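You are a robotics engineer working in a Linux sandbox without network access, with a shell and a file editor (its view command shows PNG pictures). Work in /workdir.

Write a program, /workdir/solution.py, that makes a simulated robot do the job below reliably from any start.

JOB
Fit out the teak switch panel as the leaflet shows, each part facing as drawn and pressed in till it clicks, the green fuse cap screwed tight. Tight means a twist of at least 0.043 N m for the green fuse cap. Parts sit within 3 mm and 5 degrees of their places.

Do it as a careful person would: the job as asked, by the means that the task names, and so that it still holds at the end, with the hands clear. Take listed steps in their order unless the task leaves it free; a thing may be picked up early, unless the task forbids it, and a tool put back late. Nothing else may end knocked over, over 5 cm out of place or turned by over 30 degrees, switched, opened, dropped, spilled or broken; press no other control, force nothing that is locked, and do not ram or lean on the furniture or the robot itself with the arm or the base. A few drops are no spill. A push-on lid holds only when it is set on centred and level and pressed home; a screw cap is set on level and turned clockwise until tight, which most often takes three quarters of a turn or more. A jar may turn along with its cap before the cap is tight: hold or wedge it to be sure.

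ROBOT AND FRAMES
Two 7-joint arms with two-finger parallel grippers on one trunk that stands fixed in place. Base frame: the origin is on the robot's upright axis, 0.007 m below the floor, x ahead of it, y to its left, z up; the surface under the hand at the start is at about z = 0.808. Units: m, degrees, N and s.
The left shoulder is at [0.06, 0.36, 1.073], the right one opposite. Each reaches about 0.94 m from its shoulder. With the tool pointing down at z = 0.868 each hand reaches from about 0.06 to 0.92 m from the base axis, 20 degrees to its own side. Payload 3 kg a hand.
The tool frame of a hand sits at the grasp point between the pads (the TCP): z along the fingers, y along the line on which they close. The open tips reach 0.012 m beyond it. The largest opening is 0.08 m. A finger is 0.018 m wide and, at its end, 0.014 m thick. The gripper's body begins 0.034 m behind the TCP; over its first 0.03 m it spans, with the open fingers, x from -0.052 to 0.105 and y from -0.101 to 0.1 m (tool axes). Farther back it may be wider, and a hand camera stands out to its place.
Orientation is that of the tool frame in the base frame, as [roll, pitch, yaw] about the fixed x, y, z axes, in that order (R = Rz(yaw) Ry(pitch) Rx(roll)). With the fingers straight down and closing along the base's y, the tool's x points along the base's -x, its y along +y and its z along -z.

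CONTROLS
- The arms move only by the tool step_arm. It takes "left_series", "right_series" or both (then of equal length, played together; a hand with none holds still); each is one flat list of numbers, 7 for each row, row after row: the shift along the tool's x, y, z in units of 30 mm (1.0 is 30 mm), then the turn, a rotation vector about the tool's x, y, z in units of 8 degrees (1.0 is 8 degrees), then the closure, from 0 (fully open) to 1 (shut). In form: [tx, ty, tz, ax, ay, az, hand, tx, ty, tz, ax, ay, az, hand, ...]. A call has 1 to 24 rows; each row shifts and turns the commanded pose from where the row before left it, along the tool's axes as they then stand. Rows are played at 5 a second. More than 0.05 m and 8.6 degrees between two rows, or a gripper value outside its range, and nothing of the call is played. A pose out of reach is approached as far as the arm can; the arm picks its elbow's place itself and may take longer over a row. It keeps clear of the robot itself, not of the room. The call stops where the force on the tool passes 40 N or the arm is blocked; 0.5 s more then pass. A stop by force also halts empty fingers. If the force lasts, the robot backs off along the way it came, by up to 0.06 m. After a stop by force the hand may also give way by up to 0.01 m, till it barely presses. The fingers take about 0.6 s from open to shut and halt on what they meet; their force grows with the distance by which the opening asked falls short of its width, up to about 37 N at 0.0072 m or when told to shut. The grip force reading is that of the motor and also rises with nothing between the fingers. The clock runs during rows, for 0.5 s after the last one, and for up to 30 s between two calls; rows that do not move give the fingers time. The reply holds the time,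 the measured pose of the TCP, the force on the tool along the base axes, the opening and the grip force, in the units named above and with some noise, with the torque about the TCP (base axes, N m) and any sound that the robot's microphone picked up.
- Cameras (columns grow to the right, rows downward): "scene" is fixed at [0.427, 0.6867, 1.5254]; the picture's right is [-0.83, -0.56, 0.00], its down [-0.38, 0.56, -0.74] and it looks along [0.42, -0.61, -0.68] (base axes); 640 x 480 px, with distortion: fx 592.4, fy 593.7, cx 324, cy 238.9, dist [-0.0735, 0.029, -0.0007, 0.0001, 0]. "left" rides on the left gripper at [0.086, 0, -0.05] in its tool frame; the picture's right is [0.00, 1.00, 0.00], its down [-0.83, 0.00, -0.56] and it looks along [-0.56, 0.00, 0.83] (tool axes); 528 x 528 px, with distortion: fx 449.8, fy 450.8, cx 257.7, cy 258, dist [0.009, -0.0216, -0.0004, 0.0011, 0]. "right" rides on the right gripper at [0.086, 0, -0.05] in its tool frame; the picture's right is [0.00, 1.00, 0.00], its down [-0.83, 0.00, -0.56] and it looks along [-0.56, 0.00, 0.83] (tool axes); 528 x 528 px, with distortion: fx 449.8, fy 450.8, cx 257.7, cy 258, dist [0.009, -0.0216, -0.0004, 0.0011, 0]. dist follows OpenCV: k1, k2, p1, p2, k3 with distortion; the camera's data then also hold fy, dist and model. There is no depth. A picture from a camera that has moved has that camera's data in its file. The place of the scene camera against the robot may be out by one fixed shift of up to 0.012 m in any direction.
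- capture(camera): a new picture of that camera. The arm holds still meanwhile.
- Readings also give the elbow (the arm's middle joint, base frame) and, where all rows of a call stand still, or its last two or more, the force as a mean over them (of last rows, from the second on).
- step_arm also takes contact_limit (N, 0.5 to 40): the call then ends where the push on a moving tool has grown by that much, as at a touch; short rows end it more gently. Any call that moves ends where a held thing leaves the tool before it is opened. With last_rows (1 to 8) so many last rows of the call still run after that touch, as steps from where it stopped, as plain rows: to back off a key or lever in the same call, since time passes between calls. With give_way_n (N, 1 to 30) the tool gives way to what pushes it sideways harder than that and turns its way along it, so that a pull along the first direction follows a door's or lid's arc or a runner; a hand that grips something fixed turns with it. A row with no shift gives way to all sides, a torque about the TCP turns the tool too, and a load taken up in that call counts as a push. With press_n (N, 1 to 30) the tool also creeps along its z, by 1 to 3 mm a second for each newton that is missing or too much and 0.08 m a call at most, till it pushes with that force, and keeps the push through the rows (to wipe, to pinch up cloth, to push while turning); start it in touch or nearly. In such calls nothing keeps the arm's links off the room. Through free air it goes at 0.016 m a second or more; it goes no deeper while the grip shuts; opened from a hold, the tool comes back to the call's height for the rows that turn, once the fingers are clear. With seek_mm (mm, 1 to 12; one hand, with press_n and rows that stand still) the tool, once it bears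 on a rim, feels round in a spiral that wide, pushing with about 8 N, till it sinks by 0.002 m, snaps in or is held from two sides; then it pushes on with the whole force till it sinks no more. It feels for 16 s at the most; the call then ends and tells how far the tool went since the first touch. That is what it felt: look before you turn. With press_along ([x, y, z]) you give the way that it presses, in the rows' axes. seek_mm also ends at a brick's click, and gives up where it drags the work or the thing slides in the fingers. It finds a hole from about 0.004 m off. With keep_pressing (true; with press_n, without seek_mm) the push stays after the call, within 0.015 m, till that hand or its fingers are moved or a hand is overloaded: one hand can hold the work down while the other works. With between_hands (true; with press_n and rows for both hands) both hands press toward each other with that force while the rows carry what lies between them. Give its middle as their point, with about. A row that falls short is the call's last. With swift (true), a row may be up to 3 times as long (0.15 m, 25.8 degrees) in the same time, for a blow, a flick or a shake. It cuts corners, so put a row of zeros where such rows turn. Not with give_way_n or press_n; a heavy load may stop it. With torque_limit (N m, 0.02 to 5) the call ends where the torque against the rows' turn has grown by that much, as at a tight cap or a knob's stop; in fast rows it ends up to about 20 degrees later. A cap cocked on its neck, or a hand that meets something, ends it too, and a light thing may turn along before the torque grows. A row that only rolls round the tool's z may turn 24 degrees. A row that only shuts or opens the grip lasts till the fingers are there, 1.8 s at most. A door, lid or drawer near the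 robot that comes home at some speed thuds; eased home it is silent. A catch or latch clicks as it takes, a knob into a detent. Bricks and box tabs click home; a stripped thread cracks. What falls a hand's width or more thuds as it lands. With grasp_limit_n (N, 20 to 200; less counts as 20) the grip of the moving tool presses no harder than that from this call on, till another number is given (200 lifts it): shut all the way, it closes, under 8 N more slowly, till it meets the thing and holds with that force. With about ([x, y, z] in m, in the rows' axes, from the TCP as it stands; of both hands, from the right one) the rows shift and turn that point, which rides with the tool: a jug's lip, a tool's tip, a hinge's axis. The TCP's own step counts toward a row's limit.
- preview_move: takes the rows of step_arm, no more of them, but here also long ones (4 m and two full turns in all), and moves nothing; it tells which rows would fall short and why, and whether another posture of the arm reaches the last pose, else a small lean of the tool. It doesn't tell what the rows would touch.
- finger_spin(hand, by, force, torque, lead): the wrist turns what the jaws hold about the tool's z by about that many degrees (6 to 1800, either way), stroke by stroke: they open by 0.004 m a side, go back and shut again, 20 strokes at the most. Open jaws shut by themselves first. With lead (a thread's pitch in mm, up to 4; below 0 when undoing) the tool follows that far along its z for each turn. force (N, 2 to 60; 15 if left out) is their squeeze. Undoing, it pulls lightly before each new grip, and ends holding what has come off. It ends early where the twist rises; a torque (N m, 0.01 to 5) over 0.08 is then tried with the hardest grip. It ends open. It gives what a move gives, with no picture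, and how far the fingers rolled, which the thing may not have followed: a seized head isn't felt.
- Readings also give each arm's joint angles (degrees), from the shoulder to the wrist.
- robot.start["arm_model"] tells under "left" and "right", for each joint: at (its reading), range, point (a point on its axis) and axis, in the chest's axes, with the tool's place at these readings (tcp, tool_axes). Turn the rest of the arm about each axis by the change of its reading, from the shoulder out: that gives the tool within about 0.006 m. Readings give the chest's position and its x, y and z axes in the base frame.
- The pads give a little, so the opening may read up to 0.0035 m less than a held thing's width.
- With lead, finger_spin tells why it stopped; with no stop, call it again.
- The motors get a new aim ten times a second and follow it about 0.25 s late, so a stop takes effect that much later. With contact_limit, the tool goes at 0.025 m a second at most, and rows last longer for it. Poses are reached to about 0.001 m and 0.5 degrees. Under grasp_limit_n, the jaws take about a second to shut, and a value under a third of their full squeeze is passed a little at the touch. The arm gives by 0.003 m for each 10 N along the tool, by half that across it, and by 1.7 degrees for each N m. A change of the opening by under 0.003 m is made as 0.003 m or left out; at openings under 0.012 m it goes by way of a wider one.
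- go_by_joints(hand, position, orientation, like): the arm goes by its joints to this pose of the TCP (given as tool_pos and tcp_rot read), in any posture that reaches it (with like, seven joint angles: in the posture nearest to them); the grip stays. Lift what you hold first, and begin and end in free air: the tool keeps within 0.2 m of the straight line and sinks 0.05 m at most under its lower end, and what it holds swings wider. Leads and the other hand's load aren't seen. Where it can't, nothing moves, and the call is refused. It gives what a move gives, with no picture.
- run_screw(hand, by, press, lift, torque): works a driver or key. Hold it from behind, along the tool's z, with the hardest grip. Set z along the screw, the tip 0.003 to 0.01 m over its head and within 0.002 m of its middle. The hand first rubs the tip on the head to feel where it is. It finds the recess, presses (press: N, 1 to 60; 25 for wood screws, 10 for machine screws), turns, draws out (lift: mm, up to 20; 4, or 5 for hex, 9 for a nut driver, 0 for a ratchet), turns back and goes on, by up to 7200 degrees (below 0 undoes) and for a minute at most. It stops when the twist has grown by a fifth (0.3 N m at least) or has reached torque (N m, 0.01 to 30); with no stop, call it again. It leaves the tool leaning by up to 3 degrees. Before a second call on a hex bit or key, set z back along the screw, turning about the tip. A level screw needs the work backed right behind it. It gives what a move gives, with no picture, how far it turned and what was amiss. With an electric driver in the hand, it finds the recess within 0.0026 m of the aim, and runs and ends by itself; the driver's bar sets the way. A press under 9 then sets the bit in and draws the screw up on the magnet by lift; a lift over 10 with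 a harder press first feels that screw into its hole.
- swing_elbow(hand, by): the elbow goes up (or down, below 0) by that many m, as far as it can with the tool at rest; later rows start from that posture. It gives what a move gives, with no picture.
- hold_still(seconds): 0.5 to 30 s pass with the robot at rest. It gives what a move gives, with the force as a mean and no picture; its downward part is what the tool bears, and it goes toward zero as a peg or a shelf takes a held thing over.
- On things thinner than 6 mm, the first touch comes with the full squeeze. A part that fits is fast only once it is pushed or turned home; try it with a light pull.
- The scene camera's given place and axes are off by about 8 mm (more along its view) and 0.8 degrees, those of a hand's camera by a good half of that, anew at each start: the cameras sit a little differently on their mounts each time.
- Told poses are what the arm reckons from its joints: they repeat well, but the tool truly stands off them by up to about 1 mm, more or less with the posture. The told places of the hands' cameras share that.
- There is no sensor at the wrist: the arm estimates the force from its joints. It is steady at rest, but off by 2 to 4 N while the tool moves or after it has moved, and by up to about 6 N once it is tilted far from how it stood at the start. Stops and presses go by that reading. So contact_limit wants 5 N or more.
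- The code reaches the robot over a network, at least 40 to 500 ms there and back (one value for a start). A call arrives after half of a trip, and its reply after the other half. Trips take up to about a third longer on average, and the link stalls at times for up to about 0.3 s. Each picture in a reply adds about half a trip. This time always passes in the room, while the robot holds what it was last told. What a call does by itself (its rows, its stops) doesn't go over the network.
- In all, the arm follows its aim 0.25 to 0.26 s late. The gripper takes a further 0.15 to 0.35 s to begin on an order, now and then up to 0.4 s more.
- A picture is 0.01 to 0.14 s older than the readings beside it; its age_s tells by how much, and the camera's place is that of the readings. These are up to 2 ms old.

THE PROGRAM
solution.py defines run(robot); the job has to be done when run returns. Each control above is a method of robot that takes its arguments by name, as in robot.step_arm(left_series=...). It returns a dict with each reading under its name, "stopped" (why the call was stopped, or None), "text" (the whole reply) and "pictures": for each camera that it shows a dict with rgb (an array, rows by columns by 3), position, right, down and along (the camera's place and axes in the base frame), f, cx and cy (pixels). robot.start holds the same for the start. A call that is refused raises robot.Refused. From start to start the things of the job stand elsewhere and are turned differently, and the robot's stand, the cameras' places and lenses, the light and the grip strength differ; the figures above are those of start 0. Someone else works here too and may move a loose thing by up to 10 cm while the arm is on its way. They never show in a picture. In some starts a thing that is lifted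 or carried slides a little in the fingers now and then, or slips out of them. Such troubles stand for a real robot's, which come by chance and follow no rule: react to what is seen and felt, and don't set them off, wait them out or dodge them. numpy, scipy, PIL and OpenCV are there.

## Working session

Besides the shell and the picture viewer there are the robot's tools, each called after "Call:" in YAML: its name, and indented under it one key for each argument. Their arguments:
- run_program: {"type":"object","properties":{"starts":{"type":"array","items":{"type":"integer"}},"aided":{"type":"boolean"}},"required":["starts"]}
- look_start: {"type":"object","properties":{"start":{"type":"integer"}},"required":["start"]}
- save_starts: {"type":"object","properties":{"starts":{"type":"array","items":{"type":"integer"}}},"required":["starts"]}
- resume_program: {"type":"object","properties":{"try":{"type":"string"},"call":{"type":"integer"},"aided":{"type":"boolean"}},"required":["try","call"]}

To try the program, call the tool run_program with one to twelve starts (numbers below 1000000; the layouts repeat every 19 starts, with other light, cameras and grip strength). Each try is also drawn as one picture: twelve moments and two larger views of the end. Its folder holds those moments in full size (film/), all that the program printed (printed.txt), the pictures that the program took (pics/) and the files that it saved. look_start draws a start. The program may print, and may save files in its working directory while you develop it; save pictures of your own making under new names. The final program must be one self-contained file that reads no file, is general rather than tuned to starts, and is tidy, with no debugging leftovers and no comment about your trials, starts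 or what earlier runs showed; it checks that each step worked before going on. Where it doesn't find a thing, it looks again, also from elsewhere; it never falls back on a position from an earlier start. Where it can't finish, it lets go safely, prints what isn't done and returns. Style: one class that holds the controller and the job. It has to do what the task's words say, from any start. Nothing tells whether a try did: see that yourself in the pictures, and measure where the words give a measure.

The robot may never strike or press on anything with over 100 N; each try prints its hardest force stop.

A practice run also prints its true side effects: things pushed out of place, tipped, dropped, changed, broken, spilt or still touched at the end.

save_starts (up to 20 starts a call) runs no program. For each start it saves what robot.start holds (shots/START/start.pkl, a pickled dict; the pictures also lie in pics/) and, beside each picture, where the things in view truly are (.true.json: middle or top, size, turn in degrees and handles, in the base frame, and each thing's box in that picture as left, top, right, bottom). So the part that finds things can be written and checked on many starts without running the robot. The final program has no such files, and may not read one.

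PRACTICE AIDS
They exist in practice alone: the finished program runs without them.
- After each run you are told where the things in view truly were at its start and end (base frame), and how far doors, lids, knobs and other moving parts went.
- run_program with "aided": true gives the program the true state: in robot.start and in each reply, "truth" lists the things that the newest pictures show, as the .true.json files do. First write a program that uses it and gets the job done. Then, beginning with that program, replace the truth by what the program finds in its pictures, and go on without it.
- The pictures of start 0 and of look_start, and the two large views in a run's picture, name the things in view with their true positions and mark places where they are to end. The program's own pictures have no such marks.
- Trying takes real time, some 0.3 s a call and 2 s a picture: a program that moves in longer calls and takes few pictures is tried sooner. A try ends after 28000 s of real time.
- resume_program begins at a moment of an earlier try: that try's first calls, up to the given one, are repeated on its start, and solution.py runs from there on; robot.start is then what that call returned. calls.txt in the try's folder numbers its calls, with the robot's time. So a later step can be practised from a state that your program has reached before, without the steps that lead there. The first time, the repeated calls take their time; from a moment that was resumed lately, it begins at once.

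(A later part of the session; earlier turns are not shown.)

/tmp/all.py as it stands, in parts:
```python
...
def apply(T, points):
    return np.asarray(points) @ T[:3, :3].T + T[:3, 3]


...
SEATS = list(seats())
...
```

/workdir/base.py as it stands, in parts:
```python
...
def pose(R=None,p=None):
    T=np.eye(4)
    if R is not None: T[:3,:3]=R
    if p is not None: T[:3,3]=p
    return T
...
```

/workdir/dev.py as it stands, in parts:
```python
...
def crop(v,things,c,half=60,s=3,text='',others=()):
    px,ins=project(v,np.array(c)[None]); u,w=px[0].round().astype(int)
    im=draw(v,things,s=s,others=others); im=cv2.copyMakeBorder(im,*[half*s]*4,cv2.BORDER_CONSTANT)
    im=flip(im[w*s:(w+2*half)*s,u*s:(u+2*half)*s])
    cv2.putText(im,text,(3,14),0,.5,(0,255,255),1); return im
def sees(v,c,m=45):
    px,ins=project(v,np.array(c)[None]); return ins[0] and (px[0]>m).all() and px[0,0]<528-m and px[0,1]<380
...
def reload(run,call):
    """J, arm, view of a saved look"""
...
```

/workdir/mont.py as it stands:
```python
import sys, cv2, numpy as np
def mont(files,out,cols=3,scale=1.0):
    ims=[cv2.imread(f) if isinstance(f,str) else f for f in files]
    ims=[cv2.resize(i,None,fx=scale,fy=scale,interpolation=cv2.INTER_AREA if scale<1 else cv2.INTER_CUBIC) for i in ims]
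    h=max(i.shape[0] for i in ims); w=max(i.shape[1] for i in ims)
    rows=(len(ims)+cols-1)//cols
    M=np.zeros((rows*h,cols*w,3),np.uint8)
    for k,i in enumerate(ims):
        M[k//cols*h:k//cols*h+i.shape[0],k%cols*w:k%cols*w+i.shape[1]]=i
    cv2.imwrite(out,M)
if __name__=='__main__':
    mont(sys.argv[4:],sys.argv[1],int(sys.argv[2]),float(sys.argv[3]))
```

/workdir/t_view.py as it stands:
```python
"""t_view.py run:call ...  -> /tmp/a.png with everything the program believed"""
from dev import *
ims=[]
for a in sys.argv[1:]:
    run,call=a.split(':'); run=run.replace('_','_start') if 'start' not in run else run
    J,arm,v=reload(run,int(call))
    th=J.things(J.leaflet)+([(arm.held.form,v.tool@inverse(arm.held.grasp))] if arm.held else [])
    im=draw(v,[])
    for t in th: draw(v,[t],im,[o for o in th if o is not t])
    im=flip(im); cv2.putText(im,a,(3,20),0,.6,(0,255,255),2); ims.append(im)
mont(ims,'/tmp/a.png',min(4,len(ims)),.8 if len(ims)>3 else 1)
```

```bash
cd /workdir && grep -h -B1 "has left the fingers" runs/02[2-9]*/log.txt runs/030*/log.txt | grep -v "^--" | cut -c1-130; python - <<'E'
from dev import *
ims=[]
for c in (759,763,766,770,773,776,782,785,788,791,794,797):
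    J,arm,v=reload('030_start29',c)
    p=apply(J.panel.pose@SEATS[5].place,[0,0,0])
    if sees(v,p,20): ims.append(crop(v,[],p,60,3,str(c)))
for c in (1569,1572,1575,1578,1582,1585,1590,1593,1596,1599,1603,1606):
    J,arm,v=reload('030_start19',c)
    p=apply(J.table,[-.051,-.268,.01])
    if sees(v,p,20): ims.append(crop(v,[],p,60,3,str(c)))
mont(ims[:12],'/tmp/a.png',4,1)
E
```

```text
   #162  r  [ 694.3 -302.3  905.4] F [-0.8  0.1 -0.5] op 0.0 stopped in row 6 (right hand): the held thing left the tool; the comm
  !! carry #162 the fuse holder has left the fingers
   #718  l CL [746.1 161.2 832.1] F [ 0.5 -0.1 -0.5] op 53.7 
   !! check_hold #721 the switch has left the fingers
   #91  r  [ 653.5 -172.9  928.2] F [-2.3 -1.2  2.1] op 34.3 stopped in row 6 (right hand): the held thing left the tool; the comm
  !! carry #91 the pilot lamp has left the fingers
   #502  r  [ 756.2 -182.   868.6] F [ 0.4  1.2 -1.1] op 33.1 stopped in row 4 (right hand): the held thing left the tool; the com
  !! pick #502 the main switch has left the fingers
   #640  l  [857.4 247.9 848.5] F [ 1.7  0.7 -3.4] op 25.6 stopped in row 8 (left hand): the held thing left the tool; the command
  !! carry #640 the switch has left the fingers
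   #718  r  [ 737.7 -239.   889.9] F [-0.3  0.7 -0.5] op 34.2 stopped in row 12 (right hand): the held thing left the tool; the co
  !! carry #718 the switch has left the fingers
   #344  l  [647.8 285.4 862.1] F [-0.2 -0.2 -1.8] op 0.0 stopped in row 1 (left hand): the held thing left the tool; the commande
  !! carry #344 the switch has left the fingers
   #524  l  [809.4 183.4 929.7] F [1.3 0.2 0.1] op 0.0 stopped in row 13 (left hand): the held thing left the tool; the commanded 
  !! carry #524 the blank has left the fingers
   #939  r  [678.2 248.9 910.2] F [-1.5 -2.6  1.2] op 14.0 stopped in row 5 (right hand): the held thing left the tool; the comman
  !! carry #939 the bell push has left the fingers
   #1044  r  [ 791.4 -277.4  902. ] F [1.  0.  0.3] op 30.2 stopped in row 5 (right hand): the held thing left the tool; the comma
  !! carry #1044 the cover frame has left the fingers
   #439  r  [721.4 -28.8 892.1] F [1.  1.1 0. ] op 0.0 stopped in row 10 (right hand): the held thing left the tool; the commanded
  !! carry #439 the main switch has left the fingers
   hold #888 [ 0.   0.2  0.   0.1 -0.1 -0.1] sup 0.72 op 30.7 
   !! check_hold #891 the socket guard has left the fingers
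   #794  r  [ 810.  -287.5  896.7] F [-0.1 -1.  -0.4] op 0.0 stopped in row 7 (right hand): the held thing left the tool; the comm
  !! carry #794 the socket guard has left the fingers
   #892  l  [746.2 206.  865.5] F [-1.2 -0.5  3. ] op 0.0 stopped in row 13 (left hand): the held thing left the tool; the command
  !! carry #892 the switch has left the fingers
   #1085  r  [ 733.  -284.3  909.9] F [-0.1  1.7 -0.4] op 13.1 stopped in row 12 (right hand): the held thing left the tool; the c
  !! set_aside #1085 the socket has left the fingers
   #1372  l  [747.7 216.7 842.5] F [ 0.7 -0.9  1.8] op 0.0 stopped in row 1 (left hand): the held thing left the tool; the command
  !! carry #1372 the switch has left the fingers
```

View /tmp/a.png

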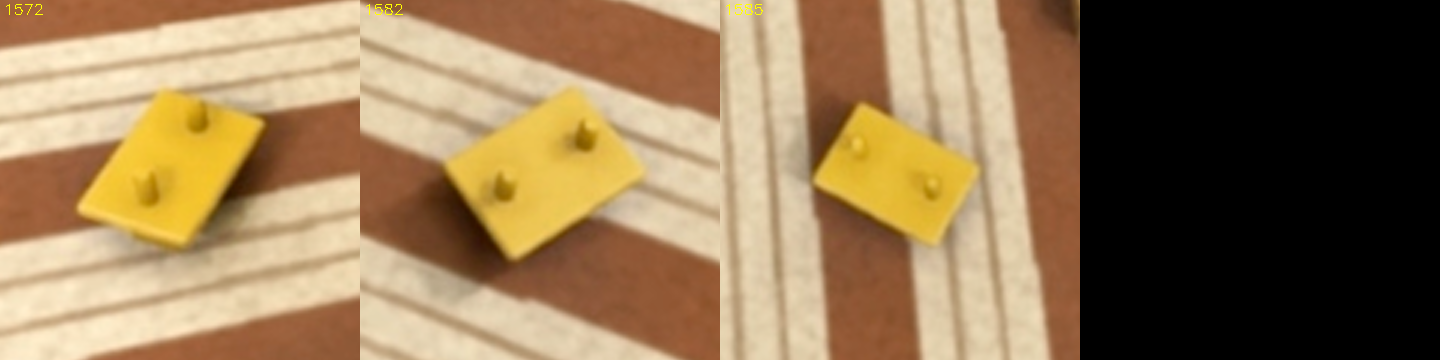

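```bash
cd /workdir && cat src/g_planning.py
```

```text
    # Planning.

    def free_spots(self):
        """Bare spots of the table, the roomiest first."""
        cells = relief_cells()
        free = (self.relief[0] < 3 * MM) & (inland(cells) > 0.02) & (cells[..., 0] < 0.14)
        room = cv2.distanceTransform(free.astype(np.uint8), cv2.DIST_L2, 5) * CELL
        merit = np.minimum(room, 0.05) + 0.1 * room - 0.03 * cells[..., 0] - (room < 0.02)
        for _ in range(9):
            spot = cells.reshape(-1, 2)[merit.argmax()]
            merit[np.linalg.norm(cells - spot, axis=-1) < 0.07] -= 0.5
            yield spot

    def stations(self, part):
        """Poses in which a part can be set down for a new grip, and what each costs."""
        found = [(block.pose @ BLOCK_HOLES[part.name], 0) for block in self.loose
                 if block.name == "block" and part.name in BLOCK_HOLES]
        for spot in self.free_spots():
            fee = 2 * (part.name == "socket guard") + 45 * max(0.12 - inland(spot), 0)
            fee += distance(self.table @ shift(*spot), part.pose)
            for rest in rests(part.name):
                if rest[2, 2] < -0.5 or part.name in NARROW + WIDE and abs(rest[2, 0]) > 0.5:
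                    continue
                if part.name == "fuse cap" and rest[2, 2] > 0.1:
                    continue
                span = 360 // TURNS_ALIKE[part.name] if rest[2, 2] > 0.999 else 360
                poses = np.array([shift(*spot) @ turn("z", yaw) @ rest for yaw in range(0, span, 30)])
                points = apply_each(poses, part.form.edge[::4]) * [1, 1, 0] + [0, 0, 14.5 * MM]
                costs = nearness(self.relief, points, (HIT, HIT, HIT, 1)) + HIT * (inland(points).min(1) < 0.015) + fee
                costs += 4 * (part.name == "knob" and rest[2, 2] < 0.1)
                found += [(self.table @ pose, cost) for pose, cost in zip(poses, costs) if cost < BARRED]
        return [pose for pose, _ in found], np.array([cost for _, cost in found])

    def holdings(self, part, pose, holds, nudges=NUDGES[0]):
        """For each arm and grasp, the cost and the tool pose of the best way to hold a part at a pose."""
        middle, corners = shift(*apply(pose, part.form.middle)), apply(pose, part.form.corners)
        ways = [(middle @ twist @ inverse(middle) @ pose @ alike, shift(y=aside), fee)
                for twist, aside, fee in nudges for alike in symmetries(part.name)]
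        poses, asides, fees = map(np.array, zip(*ways))
        x, y, z = poses[:, 2, :3] @ holds[:, :3, :3].T
        way, hold = np.nonzero((z < -0.05) & (x > -0.85) & (abs(y) < (0.2 if part.name in ROUND else 0.5)))
        tools = poses[way] @ holds[hold] @ asides[way]
        openings = opening_for(tools, corners)
        costs = np.full((len(self.arms), *z.shape), np.inf)
        skin = np.vstack([part.form.edge, part.form.dot])
        spans = caught(holds, skin) if len(nudges) > 1 else np.zeros(len(holds))
        for cost, arm in zip(costs, self.arms):
            near = np.flatnonzero((openings < OPEN + 3 * MM)
                                  & (np.linalg.norm(tools[:, :3, 3] - arm.shoulder, axis=1) < REACH))
            for first in range(0, len(near), 2000):
                k = near[first:first + 2000]
                efforts = self.effort(arm, tools[k], openings[k]) + self.qualms(arm, tools[k])
                pushed = np.flatnonzero(np.isfinite(efforts) & (fees[way[k]] > 0))
                efforts[pushed] += HIT * (caught(tools[k[pushed]], apply(pose, skin)) < 0.9 * spans[hold[k[pushed]]])
                cost[way[k], hold[k]] = efforts
        costs += fees[:, None] + 2 * (1 + z) ** 4
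        best = costs.argmin(1)
        return costs.min(1), poses[best] @ holds @ asides[best]

    def plan(self, part, seat, holder=None, direct=True):
        """The cheapest way to bring a part to its seat, with new grips on the way where they help.

        The result tells how the part is to be picked up, and where it is to go first.
        """
        self.map_out(part)
        holds, widths, faults = grasps(part.name)
        if holder:
            holds, widths, faults = np.r_[holds, [part.grasp]], np.r_[widths, part.width], np.r_[faults, HIT]
        elif part.name in ROUND:
            part.pose = part.pose @ turn("z", heading(part.pose[2]))
        picks, tools = self.holdings(part, part.pose, holds)
        picks += faults
        if holder:
            picks[:] = np.inf
            picks[int(holder is self.arms[1]), -1] = 0
        slant = between(-holds[:, :3, 2], UP)
        sight = between(unit(holds[:, :3, :3] @ self.arms[0].mount[:3, 3]), UP)
        places = [self.panel.pose @ seat.place @ shift(z=seat.loose)]
        last = self.holdings(part, places[0], holds)[0] + (slant / 45) ** 2 + ((sight - 60) / 10).clip(0) ** 2
        options = last[None]
        if (picks + options).min() > 4.5 or not direct:
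            for nudges, enough in zip(NUDGES[1:], (1, BARRED)):
                if not holder and picks.min() > enough:
                    picks, tools = self.holdings(part, part.pose, holds, nudges)
                    picks += 1.5 * faults
            useful = (faults < 1.3) | (picks.min(0) < picks.min() + 1.5) | np.isfinite(last).any(0) & (slant > 25)
            stations, fees = self.stations(part)
            places += stations
            there = np.full((len(stations), *last.shape), np.inf, np.float32)
            for costs, station in zip(there, stations):
                costs[:, useful] = self.holdings(part, station, holds[useful])[0]
            for _ in range(3):
                onward = (there + faults + options.min(0)).min((1, 2))
                options = np.r_[last[None], there + (onward + fees + 3)[:, None, None]]
        totals = picks + options
        totals[0] += 0 if direct else HIT
        place, arm, hold = np.unravel_index(totals.argmin(), totals.shape)
        tool = self.holdings(part, places[place], holds[[hold]])[1][arm, 0]
        return Record(cost=totals.min(), part=part, arm=self.arms[arm], pick=tools[arm, hold],
                      grasp=holds[hold], width=widths[hold],
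                      place=shift(z=-seat.loose * (place == 0)) @ tool @ inverse(holds[hold]), final=place == 0)

    def awkwardness(self, part, pose, nudges):
        holds, _, faults = grasps(part.name)
        return (self.holdings(part, pose, holds, nudges)[0] + faults).min()

    def obstacles(self, part, poses):
        """What it costs to slide a part over the cloth through poses."""
        points = apply_each(inverse(self.table) @ poses, part.form.edge[::3]) * [1, 1, 0] + [0, 0, 7.5 * MM]
        return nearness(self.relief, points, (HIT, 3, 1, 0)).max() + HIT * (inland(points[-1]).min() < 0.01)

    def drags(self, part):
        """The ways in which the fingertips can draw a flat-topped part over the cloth."""
        top = [*apply(part.pose, part.form.middle)[:2], apply(part.pose, part.form.corners)[:, 2].max()]
        tips = shift(*top) @ fingertips(range(0, 360, 15), 50)
        for toward, length in itertools.product(range(0, 360, 15), (0.02, 0.04, 0.07)):
            way = np.array([shift(*turn("z", toward)[:3, 0] * gone) for gone in np.linspace(0, length, 10)])
            fee = self.obstacles(part, way[2:] @ part.pose) + 10 * length
            for arm in self.arms if fee < HIT else ():
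                costs = np.max([self.effort(arm, step @ tips, np.zeros(len(tips))) for step in way[::3]], axis=0)
                costs += fee + self.qualms(arm, tips) + 1 + tips[:, 2, 2]
                yield Record(cost=costs.min(), arm=arm, tool=tips[costs.argmin()], motion=way[-1])

    def plan_drag(self, part):
        """The drag that makes a part easiest to pinch, if any pays."""
        flat = part.name in NARROW + WIDE or part.name == "knob" and abs(part.pose[2, 2]) > 0.99
        if not flat or abs(part.pose[2, :3]).max() < 0.98 or self.on_panel(part):
            return None
        self.map_out(part)
        best = None
        for nudges, worst in zip(NUDGES, (12, BARRED)):
            bar = min(self.awkwardness(part, part.pose, nudges), worst) - 4
            if best or bar < 0:
                break
            for drag in self.drags(part):
                if drag.cost < bar:
                    drag.cost += self.awkwardness(part, drag.motion @ part.pose, nudges)
                if drag.cost < bar:
                    best, bar = drag, drag.cost
        return best

    def plan_rake(self, part, frame):
        """How a cover frame can be laid round a part and pulled toward the robot."""
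        holds, widths, faults = grasps(frame.name)
        self.map_out(frame)
        picks, tools = self.holdings(frame, frame.pose, holds)
        self.map_out(frame, part)
        x, y, _ = apply(inverse(self.table) @ part.pose, part.form.middle)
        best = Record(cost=HIT)
        for yaw, length in itertools.product(range(-150, -29, 10), (0.06, 0.1)):
            centred = self.table @ shift(x, y) @ turn("z", yaw)
            inside = apply(inverse(centred) @ part.pose, part.form.corners)
            way = np.array([centred @ shift(y=inside[:, 1].max() - 0.086 - gone) for gone in np.linspace(0, length, 7)])
            fee = self.obstacles(frame, way) + HIT * (abs(inside[:, 0]).max() > 0.021) + 1 / length
            if fee < best.cost:
                costs, starts = self.holdings(frame, way[0], holds)
                motion = way[-1] @ inverse(way[0])
                costs += [self.effort(arm, motion @ start, widths + PLAY) for arm, start in zip(self.arms, starts)]
                costs += picks + faults + fee
                arm, hold = np.unravel_index(costs.argmin(), costs.shape)
                if costs.min() < best.cost:
                    best = Record(cost=costs.min(), part=frame, arm=self.arms[arm], pick=tools[arm, hold],
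                                  grasp=holds[hold], width=widths[hold], motion=motion,
                                  place=starts[arm, hold] @ inverse(holds[hold]))
        return best
```

```bash
cd /workdir && cat src/e_control.py
```

```text
class PanelFitter:
    """The robot's controller, what it has seen of the table, and the steps of the job.

    A step that does not work out raises RuntimeError.
    """

    def __init__(self, robot):
        self.robot, self.reply = robot, robot.start
        self.arms = [self.new_arm("right", -1), self.new_arm("left", 1)]
        self.panel = self.table = self.leaflet = self.relief = None
        self.loose, self.fitted = [], []
        self.sounds, self.balks = "", 0
        self.chance = np.random.default_rng(0)

    def new_arm(self, name, side):
        chest = rigid(np.transpose(self.reply["chest axes"]), self.reply["chest position"])
        arm = Record(name=name, side=side, shoulder=apply(chest, [0.06, 0.36 * side, 0]),
                     home=chest @ shift(0.56, 0.6 * side, 0.02) @ turn("z", 25 * side) @ DOWN,
                     opening=OPEN, held=None, creams=[(5.1, 0.07, -0.17)], mishaps=[])
        arm.aim = self.tool(arm)
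        arm.mount = arm.told_mount = inverse(arm.aim) @ camera_pose(self.reply["pictures"][name])
        return arm

    # Moving.

    def tool(self, arm):
        facing = Rotation.from_euler("xyz", self.reply[arm.name + "_tcp_rot"], degrees=True)
        return rigid(facing.as_matrix(), self.reply[arm.name + "_tool_pos"])

    def call(self, control, **arguments):
        """Calls the robot, and keeps its latest readings and what it heard."""
        reply = getattr(self.robot, control)(**arguments)
        self.sounds += " ".join(line for line in reply["text"].splitlines() if line.startswith("heard"))
        if control not in ("capture", "preview_move"):
            self.reply = reply
        return reply

    def ask(self, control, arm, **arguments):
        """Runs one of the robot's own routines, unless it refuses."""
        try:
            self.call(control, hand=arm.name, **arguments)
        except self.robot.Refused:
            return False
        arm.aim = self.tool(arm)
        return True

    def play(self, arm, poses, **options):
        """Takes the tool through poses, and tells whether it got there without a stop."""
        for first in range(0, len(poses), 24):
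            batch = [arm.aim, *poses[first:first + 24]]
            self.call("step_arm", **{arm.name + "_series": rows(batch, arm.opening)}, **options)
            arm.aim = self.tool(arm) if self.reply["stopped"] else batch[-1]
            if arm.held and "left the tool" in str(self.reply["stopped"]):
                raise RuntimeError(f"the {arm.held.name} has left the fingers")
            if self.reply["stopped"]:
                return False
        return True

    def follow(self, arm, poses):
        """A move through free air."""
        goal = poses[-1]
        for _ in range(3):
            if not self.play(arm, [*poses, goal]):
                raise RuntimeError(f"the {arm.name} arm was stopped: {self.reply['stopped']}")
            if distance(self.tool(arm), goal) < 1.5 * MM and angle(self.tool(arm), goal) < 1.2:
                return
            arm.aim = self.tool(arm)
            poses = straight(arm.aim, goal)
        raise RuntimeError(f"the {arm.name} arm falls short of its aim")

    def steer(self, arm, goal, within=0.2 * MM):
        """Brings the tool to a pose near by as exactly as the joints' friction allows."""
        self.follow(arm, straight(arm.aim, goal, 8 * MM) + [goal] * 2)
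        for gain in (0, 0.6, 0.6, 0, 0.6):
            error = departure(goal, self.tool(arm), goal) * UNITS
            if np.linalg.norm(error * [1, 1, 1, 0.04, 0.04, 0.04]) < within:
                return
            self.play(arm, [goal @ nudge(gain * error) @ inverse(goal) @ arm.aim] * 3)

    def lift(self, arm, height):
        self.play(arm, straight(arm.aim, shift(z=height) @ arm.aim, 0.01))

    def ease(self, arm, goal, stride):
        """Goes toward a pose till something is touched, and tells how far from it that ended."""
        if not self.play(arm, straight(arm.aim, goal, stride) + [goal], contact_limit=8):
            self.play(arm, [arm.aim])
        return abs(self.tool(arm)[2, 3] - goal[2, 3])

    def set_grip(self, arm, opening):
        arm.opening = min(opening, OPEN)
        self.play(arm, [arm.aim] * 3)

    def try_travel(self, arm, goal):
        """Goes to a pose with the elbow up, if need be from a fresh posture; tells whether there was a way."""
        for other in self.arms:
            if other is not arm and distance(other.aim, other.home) > 0.02:
                self.go_home(other)
        poses = self.route(arm, goal)
        open_way = self.reaches(arm, poses)
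        if not open_way and not arm.held:
            self.go_home(arm)
            poses = self.route(arm, goal)
            open_way = self.reaches(arm, poses)
        if not open_way:
            arm.mishaps.append(goal)
            return False
        self.follow(arm, poses)
        if abs(self.reply[arm.name + "_joint angles"][2]) > 30:
            self.ask("swing_elbow", arm, by=0.2)
        return True

    def travel(self, arm, goal):
        if not self.try_travel(arm, goal):
            raise RuntimeError(f"the {arm.name} arm finds no way")

    def go_home(self, arm):
        """Takes an arm aside, and straightens its posture if it has wound itself up."""
        if not self.route(arm, arm.home):
            self.lift(arm, 0.08)
        self.play(arm, self.route(arm, arm.home) or straight(arm.aim, arm.home))
        joints, fresh = self.reply[arm.name + "_joint angles"], [25 * arm.side, 2, 0, 114, 0, 64, 0]
        if abs(np.subtract(joints, fresh)).max() > 45 and self.tool(arm)[2, 3] > arm.home[2, 3] - 0.08:
            facing = Rotation.from_matrix(arm.home[:3, :3]).as_euler("xyz", degrees=True)
            self.ask("go_by_joints", arm, position=arm.home[:3, 3].tolist(), orientation=facing.tolist(), like=fresh)
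        if distance(self.tool(arm), arm.aim) > 0.01 or angle(self.tool(arm), arm.aim) > 4:
            arm.aim = self.tool(arm)

    def reaches(self, arm, poses):
        stride = max(2, len(poses) // 23 + 1)
        series = rows([arm.aim, *poses[::-stride][::-1]], arm.opening)
        return bool(poses) and "fall short" not in self.call("preview_move", **{arm.name + "_series": series})["text"]

    def route(self, arm, goal):
        """The way to a pose that keeps best clear of the room and of the arm's limits, if there is one."""
        start, end = (np.r_[pose[:3, 3], *lean_and_yaw(pose)] for pose in (arm.aim, goal))
        yaw = start[6] + (end[6] - start[6] + 180) % 360 - 180
        load = None if arm.held is None else apply(inverse(arm.held.grasp), arm.held.form.edge[::4])
        opening = arm.opening if arm.held is None else arm.held.width
        best = Record(cost=np.inf)
        for detours in self.detours(arm, start, end):
            for end[6], stops in itertools.product((yaw, yaw - np.copysign(360, yaw - start[6])), detours):
                poses = through([start, *(np.r_[s[:6], start[6] + s[6] * (end[6] - start[6])] for s in stops), end])
                if abs(np.diff(posture(arm, poses).spin)).max() > 90:
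                    continue
                costs = self.effort(arm, poses, np.full(len(poses), opening), load, moving=True)
                granted = np.full(len(poses), min(max(costs[0], costs[-1]), 3))
                for k in (0, -1):
                    granted[abs(poses - poses[k])[:, :2].max((1, 2)) < 1e-4] = max(costs[k], granted.min())
                costs = 0.05 + (costs - granted).clip(0)
                if arm.held:
                    over = apply(inverse(self.table), poses[:, :3, 3])
                    costs += over[:, 2] + 7 * np.exp(-inland(over).clip(-0.02) / (0.6 * over[:, 2]))
                if costs.sum() < best.cost:
                    best = Record(cost=costs.sum(), poses=poses[2::2])
            if best.cost < 10:
                break
        return list(best.poses) if best.cost < HIT - BARRED else []

    def detours(self, arm, start, end):
        """Stops to go by, plain ways first. Their yaw is given as a share of the whole turn."""
        def stop(near, z, inward, upright, share):
            place = near[:2] + inward * (np.array([0.58, 0.5 * (near[1] + 0.2 * arm.side)]) - near[:2])
            return np.r_[place, max(z, near[2]), near[3:6] * (1 - upright), share]

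        def off_the_edge(near, low, high, margin, share):
            half = TABLE_HALF - margin
            place = apply(inverse(self.table), near[:3])[:2].clip(TABLE_MIDDLE - half, TABLE_MIDDLE + half)
            inner = np.r_[apply(self.table, [*place, 0])[:2], near[2:]]
            return [stop(near, low, 0, 0, share), stop(inner, low, 0, 0, share), stop(inner, high, 0, 0, share)]

        heights = self.table[2, 3] + np.array([0.055, 0.07, 0.085, 0.1, 0.125, 0.17, 0.23]) if self.panel else [0]
        plain = [[]] + [[stop(start, z, 0, 0, 0), stop(end, z, 0, 0, 1)] for z in heights]
        if arm.held:
            plain += [off_the_edge(start, low, z, margin, 0) + off_the_edge(end, low, z, margin * both, 1)[::-1]
                      for z in heights[:-1] for low in heights[:4] if low <= z
                      for margin in (0.13, 0.18) for both in (0, 1)]
        yield plain
        yield [[stop(start, z, 0, 0, 0), stop(start, z, *leaving, share), stop(end, z, *coming, 1 - share),
                stop(end, z, 0, 0, 1)]
               for z in heights[-4:] for share in (0, 0.3)
               for leaving, coming in itertools.product(((0, 1), (0.5, 0), (0.8, 1)), repeat=2)]

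    def effort(self, arm, poses, openings, load=None, moving=False):
        """What tool poses cost in nearness to the arm's limits and to things; BARRED or more rules one out."""
        stance = posture(arm, poses)
        costs = ((1 - stance.leeway).clip(0) ** 2).sum(0) + 200 * (-stance.leeway).clip(0).sum(0)
        if self.panel is None:
            return costs
        back = inverse(self.table)
        poses = back @ poses
        centres = [stance.wrist + 0.05 * stance.hinge, stance.wrist - 0.05 * stance.hinge, stance.wrist]
        centres = apply(back, np.stack(centres, 1))[:, :, None]
        groups = [(lambda k: apply_each(poses[k], finger_points(openings[k])), "load" if moving else "fingers"),
                  (lambda k: apply_each(poses[k], BODY_POINTS), "wrist" if moving else "body"),
                  (lambda k: (centres[k] + BALL_POINTS).reshape(len(k), 3 * len(BALL_POINTS), 3), "wrist")]
        if load is not None:
            groups.append((lambda k: apply_each(poses[k], load), "load"))
        for points, kind in groups:
            live = np.flatnonzero(moving | (costs < BARRED))
            costs[live] += nearness(self.relief, points(live), NEARNESS_COSTS[kind])
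        return np.where(moving | (costs < BARRED), costs, np.inf)

    def qualms(self, arm, poses):
        """A cost for tool poses that are like those at which something has gone wrong."""
        return sum(2.5 * (np.linalg.norm((poses - mishap) * [2.3, 2.3, 2.3, 6], axis=(1, 2)) < 1)
                   for mishap in arm.mishaps)

    def map_out(self, *left_out):
        """Draws the relief of all things but those left out."""
        self.relief = room_relief().copy()
        for thing in [self.panel, *self.loose, *self.fitted]:
            if not any(thing is other for other in left_out):
                raise_relief(self.relief, thing.form, inverse(self.table) @ thing.pose)
```

```bash
cd /workdir && cat src/d_arm.py
```

```text
# The arms and hands.

DOWN = np.diag([-1.0, 1.0, -1.0, 1.0])
UP = np.array([0, 0, 1])
OPEN = 0.08
REACH = 0.95
TWIST = 0.065
ATTEMPTS = 8
PLAY = 9 * MM
# How the closing fingers may turn a part and push it aside, and what that costs: not at all, on the level, or tipping it.
NUDGES = ([(np.eye(4), 0, 0)],
          [(turn("z", twist), aside * MM, abs(twist) / 4 + abs(aside) / 2)
           for twist in (0, -15, 15, -30, 30) for aside in (0, -6, 6, -12, 12)],
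          [(lean(tip, toward) @ turn("z", twist), 0, (tip + abs(twist)) / 4)
           for tip in (15, 35) for toward in range(0, 360, 60) for twist in (-25, 0, 25)])
PAD_MIDDLE, PAD_HALF = np.array([0, 2.5]) * MM, np.array([6.5, 7]) * MM
UPPER_ARM, FOREARM, FOREARM_CRANK, WRIST_OFFSET, TOOL_LENGTH = 0.3266, 0.3928, 0.2116, 0.088, 0.207
FINGER = shape(prism("black", rectangle(19, 15.5, 0, 7.6), -8, 12.3),
               prism("white", rectangle(21, 22, 0, 16), -40, -8), step=10)


def lattice(xs, ys, zs):
    return np.array(list(itertools.product(xs, ys, zs))) * MM


def girdle(width, thickness, z, count):
    """Points round a finger, so many to a side."""
    corners = lifted(rectangle(width, thickness, 0, thickness / 2), z)
    return np.linspace(corners, np.roll(corners, 1, 0), count, endpoint=False).reshape(-1, 3)


FINGER_POINTS = np.vstack([lattice((-7, 0, 7), (0, 5, 10), [12]),
                           *(girdle(18, 14, z, 4) for z in (9, 4, -1)),
                           girdle(19, 16, -6, 4), girdle(20, 19, -11, 4), girdle(21, 23, -17, 3),
                           girdle(21, 26, -24, 2), girdle(21, 26, -33, 2)])
BODY_POINTS = np.vstack([lattice((-19, 0, 19), np.linspace(-101, 101, 13), [-34]),
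                         lattice((-22, 22), np.linspace(-102, 102, 12), [-46]),
                         lattice((-26, 26), np.linspace(-103, 103, 11), [-60]),
                         lattice((-32, 32), np.linspace(-104, 104, 11), (-85, -105)),
                         lattice((-18, 18), (-95, -70, 70, 95), [-130]),
                         lattice([96], (-14, 0, 14), [-44]),
                         lattice((86, 102), (-14, 0, 14), [-51]),
                         lattice((77, 108), (-14, 0, 14), [-59]),
                         lattice((45, 62), [0], [-70]),
                         lattice((-52.5, -38), (-17, 0, 17), (-45, -63, -81)),
                         *(lifted(circle(96), z)[::2] for z in (-115, -150, -185, -220))])
BALL_POINTS = 0.055 * unit(lattice((-1, 0, 1), (-1, 0, 1), (-1.5, -0.3)))
MARGINS = np.array([1.2, 3, 7, 14]) * MM
BARRED, HIT = 20, 500
NEARNESS_COSTS = {"fingers": (HIT, 0.6, 0.2, 0), "body": (HIT, HIT, 2, 0.5), "wrist": (HIT, HIT, BARRED, 2),
                  "load": (HIT, BARRED, 5, 1)}


def posture(arm, poses):
    """How the arm stands, elbow up, at each tool pose, and how near to its limits that is."""
    z = poses[:, :3, 2]
    flange = poses[:, :3, 3] - TOOL_LENGTH * z
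    back = arm.shoulder - flange + [0, 0, 0.05]
    for _ in range(7):
        side = across(back, z)
        wrist = flange + WRIST_OFFSET * side
        length = np.linalg.norm(arm.shoulder - wrist, axis=1, keepdims=True)
        line = (arm.shoulder - wrist) / length
        cosine = (FOREARM ** 2 + length ** 2 - UPPER_ARM ** 2) / (2 * FOREARM * length)
        rise = np.arccos(np.clip(cosine, -1, 1)) + FOREARM_CRANK
        back = np.cos(rise) * line + np.sin(rise) * across(np.array([0, 0, 1]), line)
    spare = UPPER_ARM + FOREARM - length[:, 0]
    bend = between(-back, z)
    roll = between(across(z, back), across(line, back))
    spin = (arm.side * heading(np.einsum("nk,nkj->jn", side, poses[:, :3, :2])) + 225) % 360 - 180
    leeway = np.array([(spare - 0.005) / 0.025, (bend - 12) / 20, (150 - roll) / 50, (158 - abs(spin)) / 30])
    return Record(leeway=leeway, spin=spin, wrist=wrist, back=back, hinge=np.cross(side, z))


def lean_and_yaw(pose):
    z = pose[:3, 2]
    swing = lean(between(z, np.array([0, 0, -1])), heading(z))
    return rotvec(swing[:3, :3]), heading(-(swing.T @ pose)[:, 0])


def straight(start, goal, stride=0.04, sweep=7.5):
    """Evenly spaced poses after start, up to goal."""
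    count = int(max(distance(start, goal) / stride, angle(start, goal) / sweep)) + 1
    spin = rotvec(start[:3, :3].T @ goal[:3, :3])
    way = goal[:3, 3] - start[:3, 3]
    return [shift(*way * t) @ start @ nudge(np.r_[0, 0, 0, spin * t])
            for t in np.arange(1, count + 1) / count]


def through(stops):
    """Closely spaced poses along stops that are given as position, lean and yaw, with a pause at each."""
    places = [stops[0]]
    for start, goal in zip(stops, stops[1:]):
        way = goal - start
        turned = np.hypot(np.degrees(np.linalg.norm(way[3:6])), way[6])
        count = int(max(np.linalg.norm(way[:3]) / 0.025, turned / 7)) + 1
        if abs(way).max() > 1e-6 or goal is stops[-1]:
            places += [*np.linspace(start, goal, 2 * count + 1), goal]
    return np.array([nudge(place[:6]) @ turn("z", place[6]) @ DOWN for place in places])


def rows(poses, opening):
    """The series for step_arm that leads from the first pose through the others."""
    steps = [inverse(start) @ goal for start, goal in zip(poses, poses[1:])]
    return np.ravel([[*step[:3, 3] / 0.03, *np.degrees(rotvec(step[:3, :3])) / 8, 1 - opening / OPEN]
                     for step in steps]).tolist()


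# The opening and the height at which fingertips press a part that is not pressed at its highest point.
PRESS_SPOTS = {"regulator": (14, 11), "bell push": (20, 11), "cover frame": (50, 9.8)}

# Where the left hand's camera is aimed on the table, and the tool's yaw and lean; the right hand mirrors it.
OUTLOOKS = (np.array([(0.07, 0.29, -170, 32), (0.07, 0.27, -70, 12), (-0.07, 0.05, -30, -5),
                      (0.15, 0.3, 0, 0), (0.05, 0.33, 60, 5), (-0.04, 0.3, 0, -15)]),
            np.array([(-0.1, 0.22, 70, 0), (-0.1, 0.03, -90, 0), (-0.07, 0.08, -170, 50),
                      (0.11, 0.03, -100, 5), (0.06, 0.07, 0, 12), (0.17, 0.25, 50, 20)]))


def grips(name):
    """Where a part can be pinched: the axis of closing, the size and middle of that box, and a cost."""
    if name == "cover frame":
        return [("x", (60, 16, 9.8), (0, y, 4.9), abs(y) / 50) for y in range(-90, 91, 15)]
    if name == "socket guard":
        return [("x", (11.2, 21.2, 13), (0, 0, 8.7), 0), ("y", (11.2, 21.2, 13), (0, 0, 8.7), 0.3),
                ("y", (22, 32, 2), (0, 0, 1), 3)]
    if name == "knob":
        return [("x", (26, 0, 15.5), (0, 0, 8), 0)]
    if name == "fuse cap":
        return [("x", (18, 0, 15.5), (0, 0, 8), 0), ("z", (4, 4, 23.4), (0, 0, 4.1), 4)]
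    width, top = 45 if name in WIDE else 22, min(SHAPES[name].high[2] / MM, 14)
    return [("x", (45, width, 11), (0, 0, 5.5), 0), ("y", (45, width, 11), (0, 0, 5.5), 0.3),
            ("x", (38, width - 4, 22), (0, 0, -11), 1), ("z", (38, width - 4, 22 + top), (0, 0, top / 2 - 11), 3)]


@functools.cache
def grasps(name):
    """Tool poses in a part's frame, with the width of each and a cost that grows as the pads touch less."""
    closing = {"x": turn("z", 90) @ DOWN, "y": DOWN, "z": turn("x", 90)}
    shifts, bites = np.arange(-7, 8, 3.5), (4.5, 7, 9, 11.5, 14, 17.5, 22)
    if name == "fuse cap":
        shifts, bites = np.arange(-9, 10, 1.5), np.arange(4.5, 16, 1.25)
    found = []
    for axis, size, middle, cost in grips(name):
        width = size["xyz".index(axis)] * MM
        box = lattice(*(m + s * np.linspace(-0.47, 0.47, 1 if a == axis else 21)
                        for a, m, s in zip("xyz", middle, size)))
        fingers = finger_points(np.array([width + 3 * MM]))[0]
        flips = (0, 180) if TURNS_ALIKE[name] == 1 or axis == "z" else (0,)
        pitches = range(0, 360 // TURNS_ALIKE[name], 10) if axis == "z" else (*range(0, 360, 10), -55, -35, 35, 55)
        options = []
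        for pitch, flip, x, bite in itertools.product(pitches, flips, shifts, bites):
            centred = shift(*np.array(middle) * MM) @ closing[axis] @ turn("y", pitch) @ turn("z", flip)
            nearest = apply(inverse(centred), box)[:, 2].min()
            grasp = centred @ shift(x * MM, 0, nearest + (bite - 12) * MM)
            touch = apply(inverse(grasp), box)[:, ::2] - PAD_MIDDLE
            touch = touch[(abs(touch) < PAD_HALF).all(1)]
            if len(touch) and all(depth(hull, apply(grasp, fingers)).min() > 0.5 * MM for hull in SHAPES[name].hulls):
                options.append((grasp, np.linalg.norm(touch.std(0)), np.linalg.norm(touch.mean(0)) + abs(x) * MM / 3))
        broadest = max(breadth for _, breadth, _ in options)
        found += [(grasp, width, cost + (broadest / breadth) ** 2 - 1 + 80 * off)
                  for grasp, breadth, off in options if breadth > 0.36 * broadest]
    return [np.array(column) for column in zip(*found)]


def opening_for(tools, corners):
    """How far the fingers have to open to pass a part's corners."""
    closing = tools[..., :3, 1]
    sideways = closing @ corners.T - (closing * tools[..., :3, 3]).sum(-1, keepdims=True)
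    return 2 * abs(sideways).max(-1) + PLAY


def caught(tools, points):
    """How wide a stretch of a part's points lies in the way of the closing fingers."""
    x, y, z = np.moveaxis(apply_each(np.linalg.inv(tools), points), -1, 0)
    swept = (abs(x) < 9 * MM) & (z < 11 * MM)
    return y.max(1, where=swept, initial=0) - y.min(1, where=swept, initial=0)


def fingertips(yaws, steepest):
    """Tool poses in which the fingertips rest on the origin from above."""
    return np.array([shift(z=4 * MM) @ turn("z", yaw) @ DOWN @ turn("y", pitch)
                     @ shift(5 * MM * np.sign(pitch), 0, -8 * MM)
                     for yaw in yaws for pitch in range(-steepest, steepest + 1, 10)])


def finger_points(openings):
    one = FINGER_POINTS + openings[:, None, None] * [0, 0.5, 0]
    return np.concatenate([one, one * [1, -1, 1]], 1)


# Reliefs: maps of how high things stand, in the table's frame, one for each of the margins.

CELL, CORNER, CELLS = 1.5 * MM, np.array([-0.3, -0.54]), (440, 720)


@functools.cache
def relief_cells():
    return (np.moveaxis(np.indices(CELLS), 0, -1) + 0.5) * CELL + CORNER


def raise_relief(relief, form, pose):
    corners = apply(pose, form.corners)[:, :2] - CORNER
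    low, high = (np.clip(c / CELL, 0, CELLS).astype(int) for c in (corners.min(0) - 0.025, corners.max(0) + 0.025))
    window = np.s_[low[0]:high[0], low[1]:high[1]]
    cells = relief_cells()[window]
    for hull in form.hulls:
        planes = hull @ inverse(pose)
        up = np.where(abs(planes[:, 2]) < 1e-6, 1e-6, planes[:, 2])
        outside = cells @ planes[:, :2].T + planes[:, 3]
        for layer, margin in zip(relief, MARGINS):
            heights = (margin - outside) / up
            top, bottom = heights[..., up > 0].min(-1), heights[..., up < 0].max(-1)
            layer[window] = np.maximum(layer[window], np.where(top > bottom, top, -1))


def inland(points):
    """How far points lie inside the table's edge."""
    return (TABLE_HALF - abs(points[..., :2] - TABLE_MIDDLE)).min(-1)


@functools.cache
def room_relief():
    """The table with the leaflet, the wall behind it and the cabinet on its right."""
    cells = relief_cells()
    relief = np.full((len(MARGINS), *CELLS), -0.05, np.float32)
    for layer, margin in zip(relief, MARGINS):
        layer[inland(cells) > -margin] = margin
        layer[cells[..., 1] < margin - 0.44] = margin + 0.095
        layer[cells[..., 0] > 0.278 - margin] = 1
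        layer[(cells[..., 0] > 0.23) & (abs(cells[..., 1]) < 0.21 + margin)] = 0.3
    raise_relief(relief, LEAFLET, LEAFLET_PLACE)
    return relief


def nearness(relief, points, costs):
    """For each set of points, the cost of the smallest margin that it fails to keep."""
    i, j = (np.clip((points[..., k] - CORNER[k]) / CELL, 0, CELLS[k] - 1).astype(np.int32) for k in (0, 1))
    total, close = np.zeros(len(points)), np.arange(len(points))
    for layer, cost in zip(relief[::-1], costs[::-1]):
        close = close[(layer[i[close], j[close]] > points[close, :, 2]).any(1)]
        total[close] = cost
    return total
```

```bash
cd /workdir && sed -n '/^def module/,$p' src/b_shapes.py | head -170; grep -n "^def \|^[A-Z_, ]* =" src/b_shapes.py | head -60; python t_view.py 030_29:759 030_29:763 030_29:766 030_29:770 030_29:773 030_29:776 030_29:782 030_29:785 030_29:788 030_29:791 030_29:794 030_29:797
```

```text
def module(paint, width, *details):
    return shape(prism("body", rectangle(38, width - 4), -22, 0),
                 prism(paint, rectangle(45, width), 0, 11), *details)


def rocker(x):
    return 12.7 + x * 1.5 / 19


def dial_dot(number):
    a = np.radians(100 - 50 * number)
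    return decal("hole", circle(1.6 + 0.6 * number, 18 * np.cos(a), 18 * np.sin(a)), 11)


# Lightness, redness and blueness of an upward face, as logarithms against the cream of the table
# cloth, and then the spread of each.
PAINTS = {
    "white": (0.21, -0.04, 0.045, 0.11, 0.025, 0.04),
    "bar": (0.27, 0.03, 0.04, 0.15, 0.08, 0.05),
    "silver": (0.0, -0.05, 0.07, 0.11, 0.025, 0.04),
    "grey": (-0.22, -0.05, 0.065, 0.13, 0.025, 0.045),
    "body": (-0.62, -0.05, 0.07, 0.16, 0.025, 0.05),
    "black": (-1.05, -0.035, 0.035, 0.19, 0.035, 0.07),
    "steel": (-0.6, 0.0, -0.05, 1.0, 0.13, 0.4),
    "hole": (-1.3, 0.0, -0.03, 0.7, 0.1, 0.12),
    "bore": (-2.2, 0.0, -0.03, 0.25, 0.1, 0.12),
    "red": (-0.7, 0.95, -0.12, 0.22, 0.2, 0.1),
    "orange": (-0.55, 0.55, -0.8, 0.25, 0.15, 0.35),
    "yellow": (-0.45, 0.14, -1.15, 0.25, 0.04, 0.3),
    "green": (-0.83, -0.63, -0.48, 0.2, 0.17, 0.16),
    "sky": (-0.35, -0.43, 0.3, 0.15, 0.08, 0.06),
    "blue": (-0.55, -0.4, 0.52, 0.17, 0.12, 0.09),
    "beech": (-0.42, 0.18, -0.38, 0.22, 0.04, 0.09),
    "teak": (-0.9, 0.25, -0.25, 0.3, 0.08, 0.12),
}
PAINT_TONES = np.array(list(PAINTS.values()))
SIDE_SHADE = np.array([-0.6, 0.07, -0.1, 0.13, 0.05, 0.04])
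HAND_SHADOW = np.array([-1.0, 0.08, -0.3])

SHAPES = {
    "pilot lamp": module("white", 22, prism("orange", rectangle(28, 14), 11, 13)),
    "fuse holder": module("black", 22, decal("hole", circle(7.8), 11)),
    "switch": module("white", 22, prism("white", rectangle(38, 19), 10, rocker),
                     decal("red", rectangle(5, 14, 14.5), rocker)),
    "blank": module("grey", 22),
    "bell push": module("blue", 22, prism("white", circle(15), 11, 14)),
    "regulator": module("silver", 45, prism("steel", circle(5), 11, 20), *map(dial_dot, range(5))),
    "main switch": module("red", 45, prism("red", rectangle(38, 42), 10, rocker),
                          decal("bar", rectangle(5, 36.5, 14.5), rocker)),
    "socket": module("white", 45, decal("hole", circle(6.5, 12), 11),
                     decal("hole", circle(5, -5.5, 9.5), 11),
                     decal("hole", circle(5, -5.5, -9.5), 11)),
    "cover frame": shape(*(prism("sky", rectangle(6.8, 208, x), 0, 9.8) for x in (-26.6, 26.6)),
                         *(prism("sky", rectangle(46.4, 11.5, 0, y), 0, 9.8) for y in (-98.25, 98.25)),
                         step=3),
    "socket guard": shape(prism("yellow", rectangle(22, 32), 0, 2),
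                          prism("yellow", rectangle(11.2, 21.2), 2, 15.2),
                          *(prism("yellow", circle(4.2, 0, y), -8, 0) for y in (-9.5, 9.5)), step=1),
    "knob": shape(prism("black", circle(26.3), 0.3, 15.7), decal("bore", circle(6)[::-1], 0.3), step=1),
    "fuse cap": shape(prism("green", circle(18.2), 0.2, 15.8), prism("steel", circle(5), -7.6, 0.2),
                      step=0.8),
    "block": shape(prism("beech", rectangle(90, 40, 25), -13.7, 0), decal("hole", circle(7.3), 0),
                   decal("hole", circle(6, 40.5), 0), decal("hole", circle(6, 59.5), 0), step=2),
}
TURNS_ALIKE = {name: 2 for name in SHAPES} | {"knob": 24, "fuse cap": 24} | dict.fromkeys(
    ("switch", "regulator", "main switch", "socket", "block"), 1)

# The leaflet: the two rows from left to right, the far row first.
ROWS = {42.5: ["pilot lamp", "fuse holder", "switch", "switch", "switch", "switch", "regulator"],
        -42.5: ["main switch", "blank", "switch", "socket", "switch", "bell push"]}
WIDE = ("regulator", "main switch", "socket")
NARROW = ("pilot lamp", "fuse holder", "switch", "blank", "bell push")
ROUND = ("knob", "fuse cap")
SMALL = ("socket guard", *ROUND)
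PITCH = 23
PANEL_HEIGHT = 45.7 * MM


def slots():
    """Each module's name and the middle and width of its slot, in the leaflet's order."""
    for x, names in ROWS.items():
        y = 4 * PITCH
        for name in names:
            width = PITCH * (2 if name in WIDE else 1)
            yield name, x, y - width / 2, width - 4
            y -= width


def seats():
    """Where each part goes on the panel, in the leaflet's order.

    A part meets the rim when it is entry over its seat, and may be let go from loose on.
    """
    places = {}
    for name, x, y, _ in slots():
        places[name] = shift(x * MM, y * MM)
        yield Record(name=name, place=places[name], entry=22 * MM, loose=14 * MM)
    for x in ROWS:
        yield Record(name="cover frame", place=shift(x * MM), entry=11 * MM, loose=2 * MM)
    for name, under, x, entry in (("socket guard", "socket", -5.5, 8), ("knob", "regulator", 0, 9),
                                  ("fuse cap", "fuse holder", 0, 8)):
        yield Record(name=name, place=places[under] @ shift(x * MM, 0, 11 * MM), entry=entry * MM, loose=MM)


BLOCK_HOLES = {"fuse cap": shift(), "socket guard": shift(50 * MM) @ turn("z", 90)}
PANEL = shape(prism("teak", rectangle(185, 250), -45.7, -0.6),
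              decal("yellow", rectangle(10, 60, -83), -0.4),
              *(decal("body", rectangle(56, 204, x), 0) for x in ROWS),
              *(decal("hole", rectangle(38.8, width, x, y), 0) for _, x, y, width in slots()), step=3)
LEAFLET = shape(prism("white", rectangle(297, 420, 148.5), -1, 0), step=30)
LEAFLET_PLACE = shift(0.132, 0, 0.005) @ turn("y", -70)
TABLE_MIDDLE, TABLE_HALF = np.array([0.0637, 0]), np.array([0.21, 0.4])
SEATS = list(seats())


@functools.cache
def assembly(count):
    """The panel with its first so many parts, as one shape."""
    if count == 0:
        return PANEL
    whole, seat = Record(**vars(assembly(count - 1))), SEATS[count - 1]
    whole.hulls = whole.hulls + [hull @ inverse(seat.place) for hull in SHAPES[seat.name].hulls]
    part, R = SHAPES[seat.name], seat.place[:3, :3]
    outside = part.edge[:, 2] >= 0
    added = {"edge": apply(seat.place, part.edge), "edge_way": part.edge_way @ R.T,
             "edge_faces": part.edge_faces @ R.T, "edge_paint": part.edge_paint}
    for key, values in added.items():
        setattr(whole, key, np.concatenate([getattr(whole, key), values[outside]]))
    return whole


@functools.cache
def rests(name):
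    """The poses in which a part can rest on a level top, the upright one first."""
    form = SHAPES[name]
    planes = ConvexHull(form.corners - form.dot.mean(0)).equations
    downs, heights = planes[:, :3], -planes[:, 3]
    stable = downs[depth(planes, downs * heights[:, None]) < 1e-8]
    poses = []
    for down in stable[np.argsort(stable[:, 2])]:
        if all((pose @ alike)[2, :3] @ down > -0.99 for pose in poses for alike in symmetries(name)):
            pose = turn("y", 180 - np.degrees(np.arccos(down[2]))) @ turn("z", -heading(down.round(6)))
            x, y, _ = apply(pose, form.middle)
            poses.append(shift(-x, -y, -apply(pose, form.corners)[:, 2].min()) @ pose)
    return poses[:1] if name in ("block", "cover frame") else poses


def symmetries(name):
    return np.array([turn("z", a) for a in range(0, 360, 360 // TURNS_ALIKE[name])])


4:def rectangle(length, width, x=0.0, y=0.0):
8:def circle(diameter, x=0.0, y=0.0):
13:def lifted(outline, z):
18:def prism(paint, outline, bottom, top):
24:def decal(paint, outline, z):
28:def plane_of(face):
33:def depth(planes, points):
38:def border_of(face):
43:def spread(low, high, step):
48:def dots_on(face, step):
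57:def shape(*pieces, step=1.5):
95:def module(paint, width, *details):
100:def rocker(x):
104:def dial_dot(number):
111:PAINTS = {
130:PAINT_TONES = np.array(list(PAINTS.values()))
131:SIDE_SHADE = np.array([-0.6, 0.07, -0.1, 0.13, 0.05, 0.04])
132:HAND_SHADOW = np.array([-1.0, 0.08, -0.3])
134:SHAPES = {
159:TURNS_ALIKE = {name: 2 for name in SHAPES} | {"knob": 24, "fuse cap": 24} | dict.fromkeys(
163:ROWS = {42.5: ["pilot lamp", "fuse holder", "switch", "switch", "switch", "switch", "regulator"],
165:WIDE = ("regulator", "main switch", "socket")
166:NARROW = ("pilot lamp", "fuse holder", "switch", "blank", "bell push")
167:ROUND = ("knob", "fuse cap")
168:SMALL = ("socket guard", *ROUND)
169:PITCH = 23
170:PANEL_HEIGHT = 45.7 * MM
173:def slots():
183:def seats():
199:BLOCK_HOLES = {"fuse cap": shift(), "socket guard": shift(50 * MM) @ turn("z", 90)}
200:PANEL = shape(prism("teak", rectangle(185, 250), -45.7, -0.6),
204:LEAFLET = shape(prism("white", rectangle(297, 420, 148.5), -1, 0), step=30)
205:LEAFLET_PLACE = shift(0.132, 0, 0.005) @ turn("y", -70)
206:TABLE_MIDDLE, TABLE_HALF = np.array([0.0637, 0]), np.array([0.21, 0.4])
207:SEATS = list(seats())
211:def assembly(count):
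227:def rests(name):
242:def symmetries(name):
```

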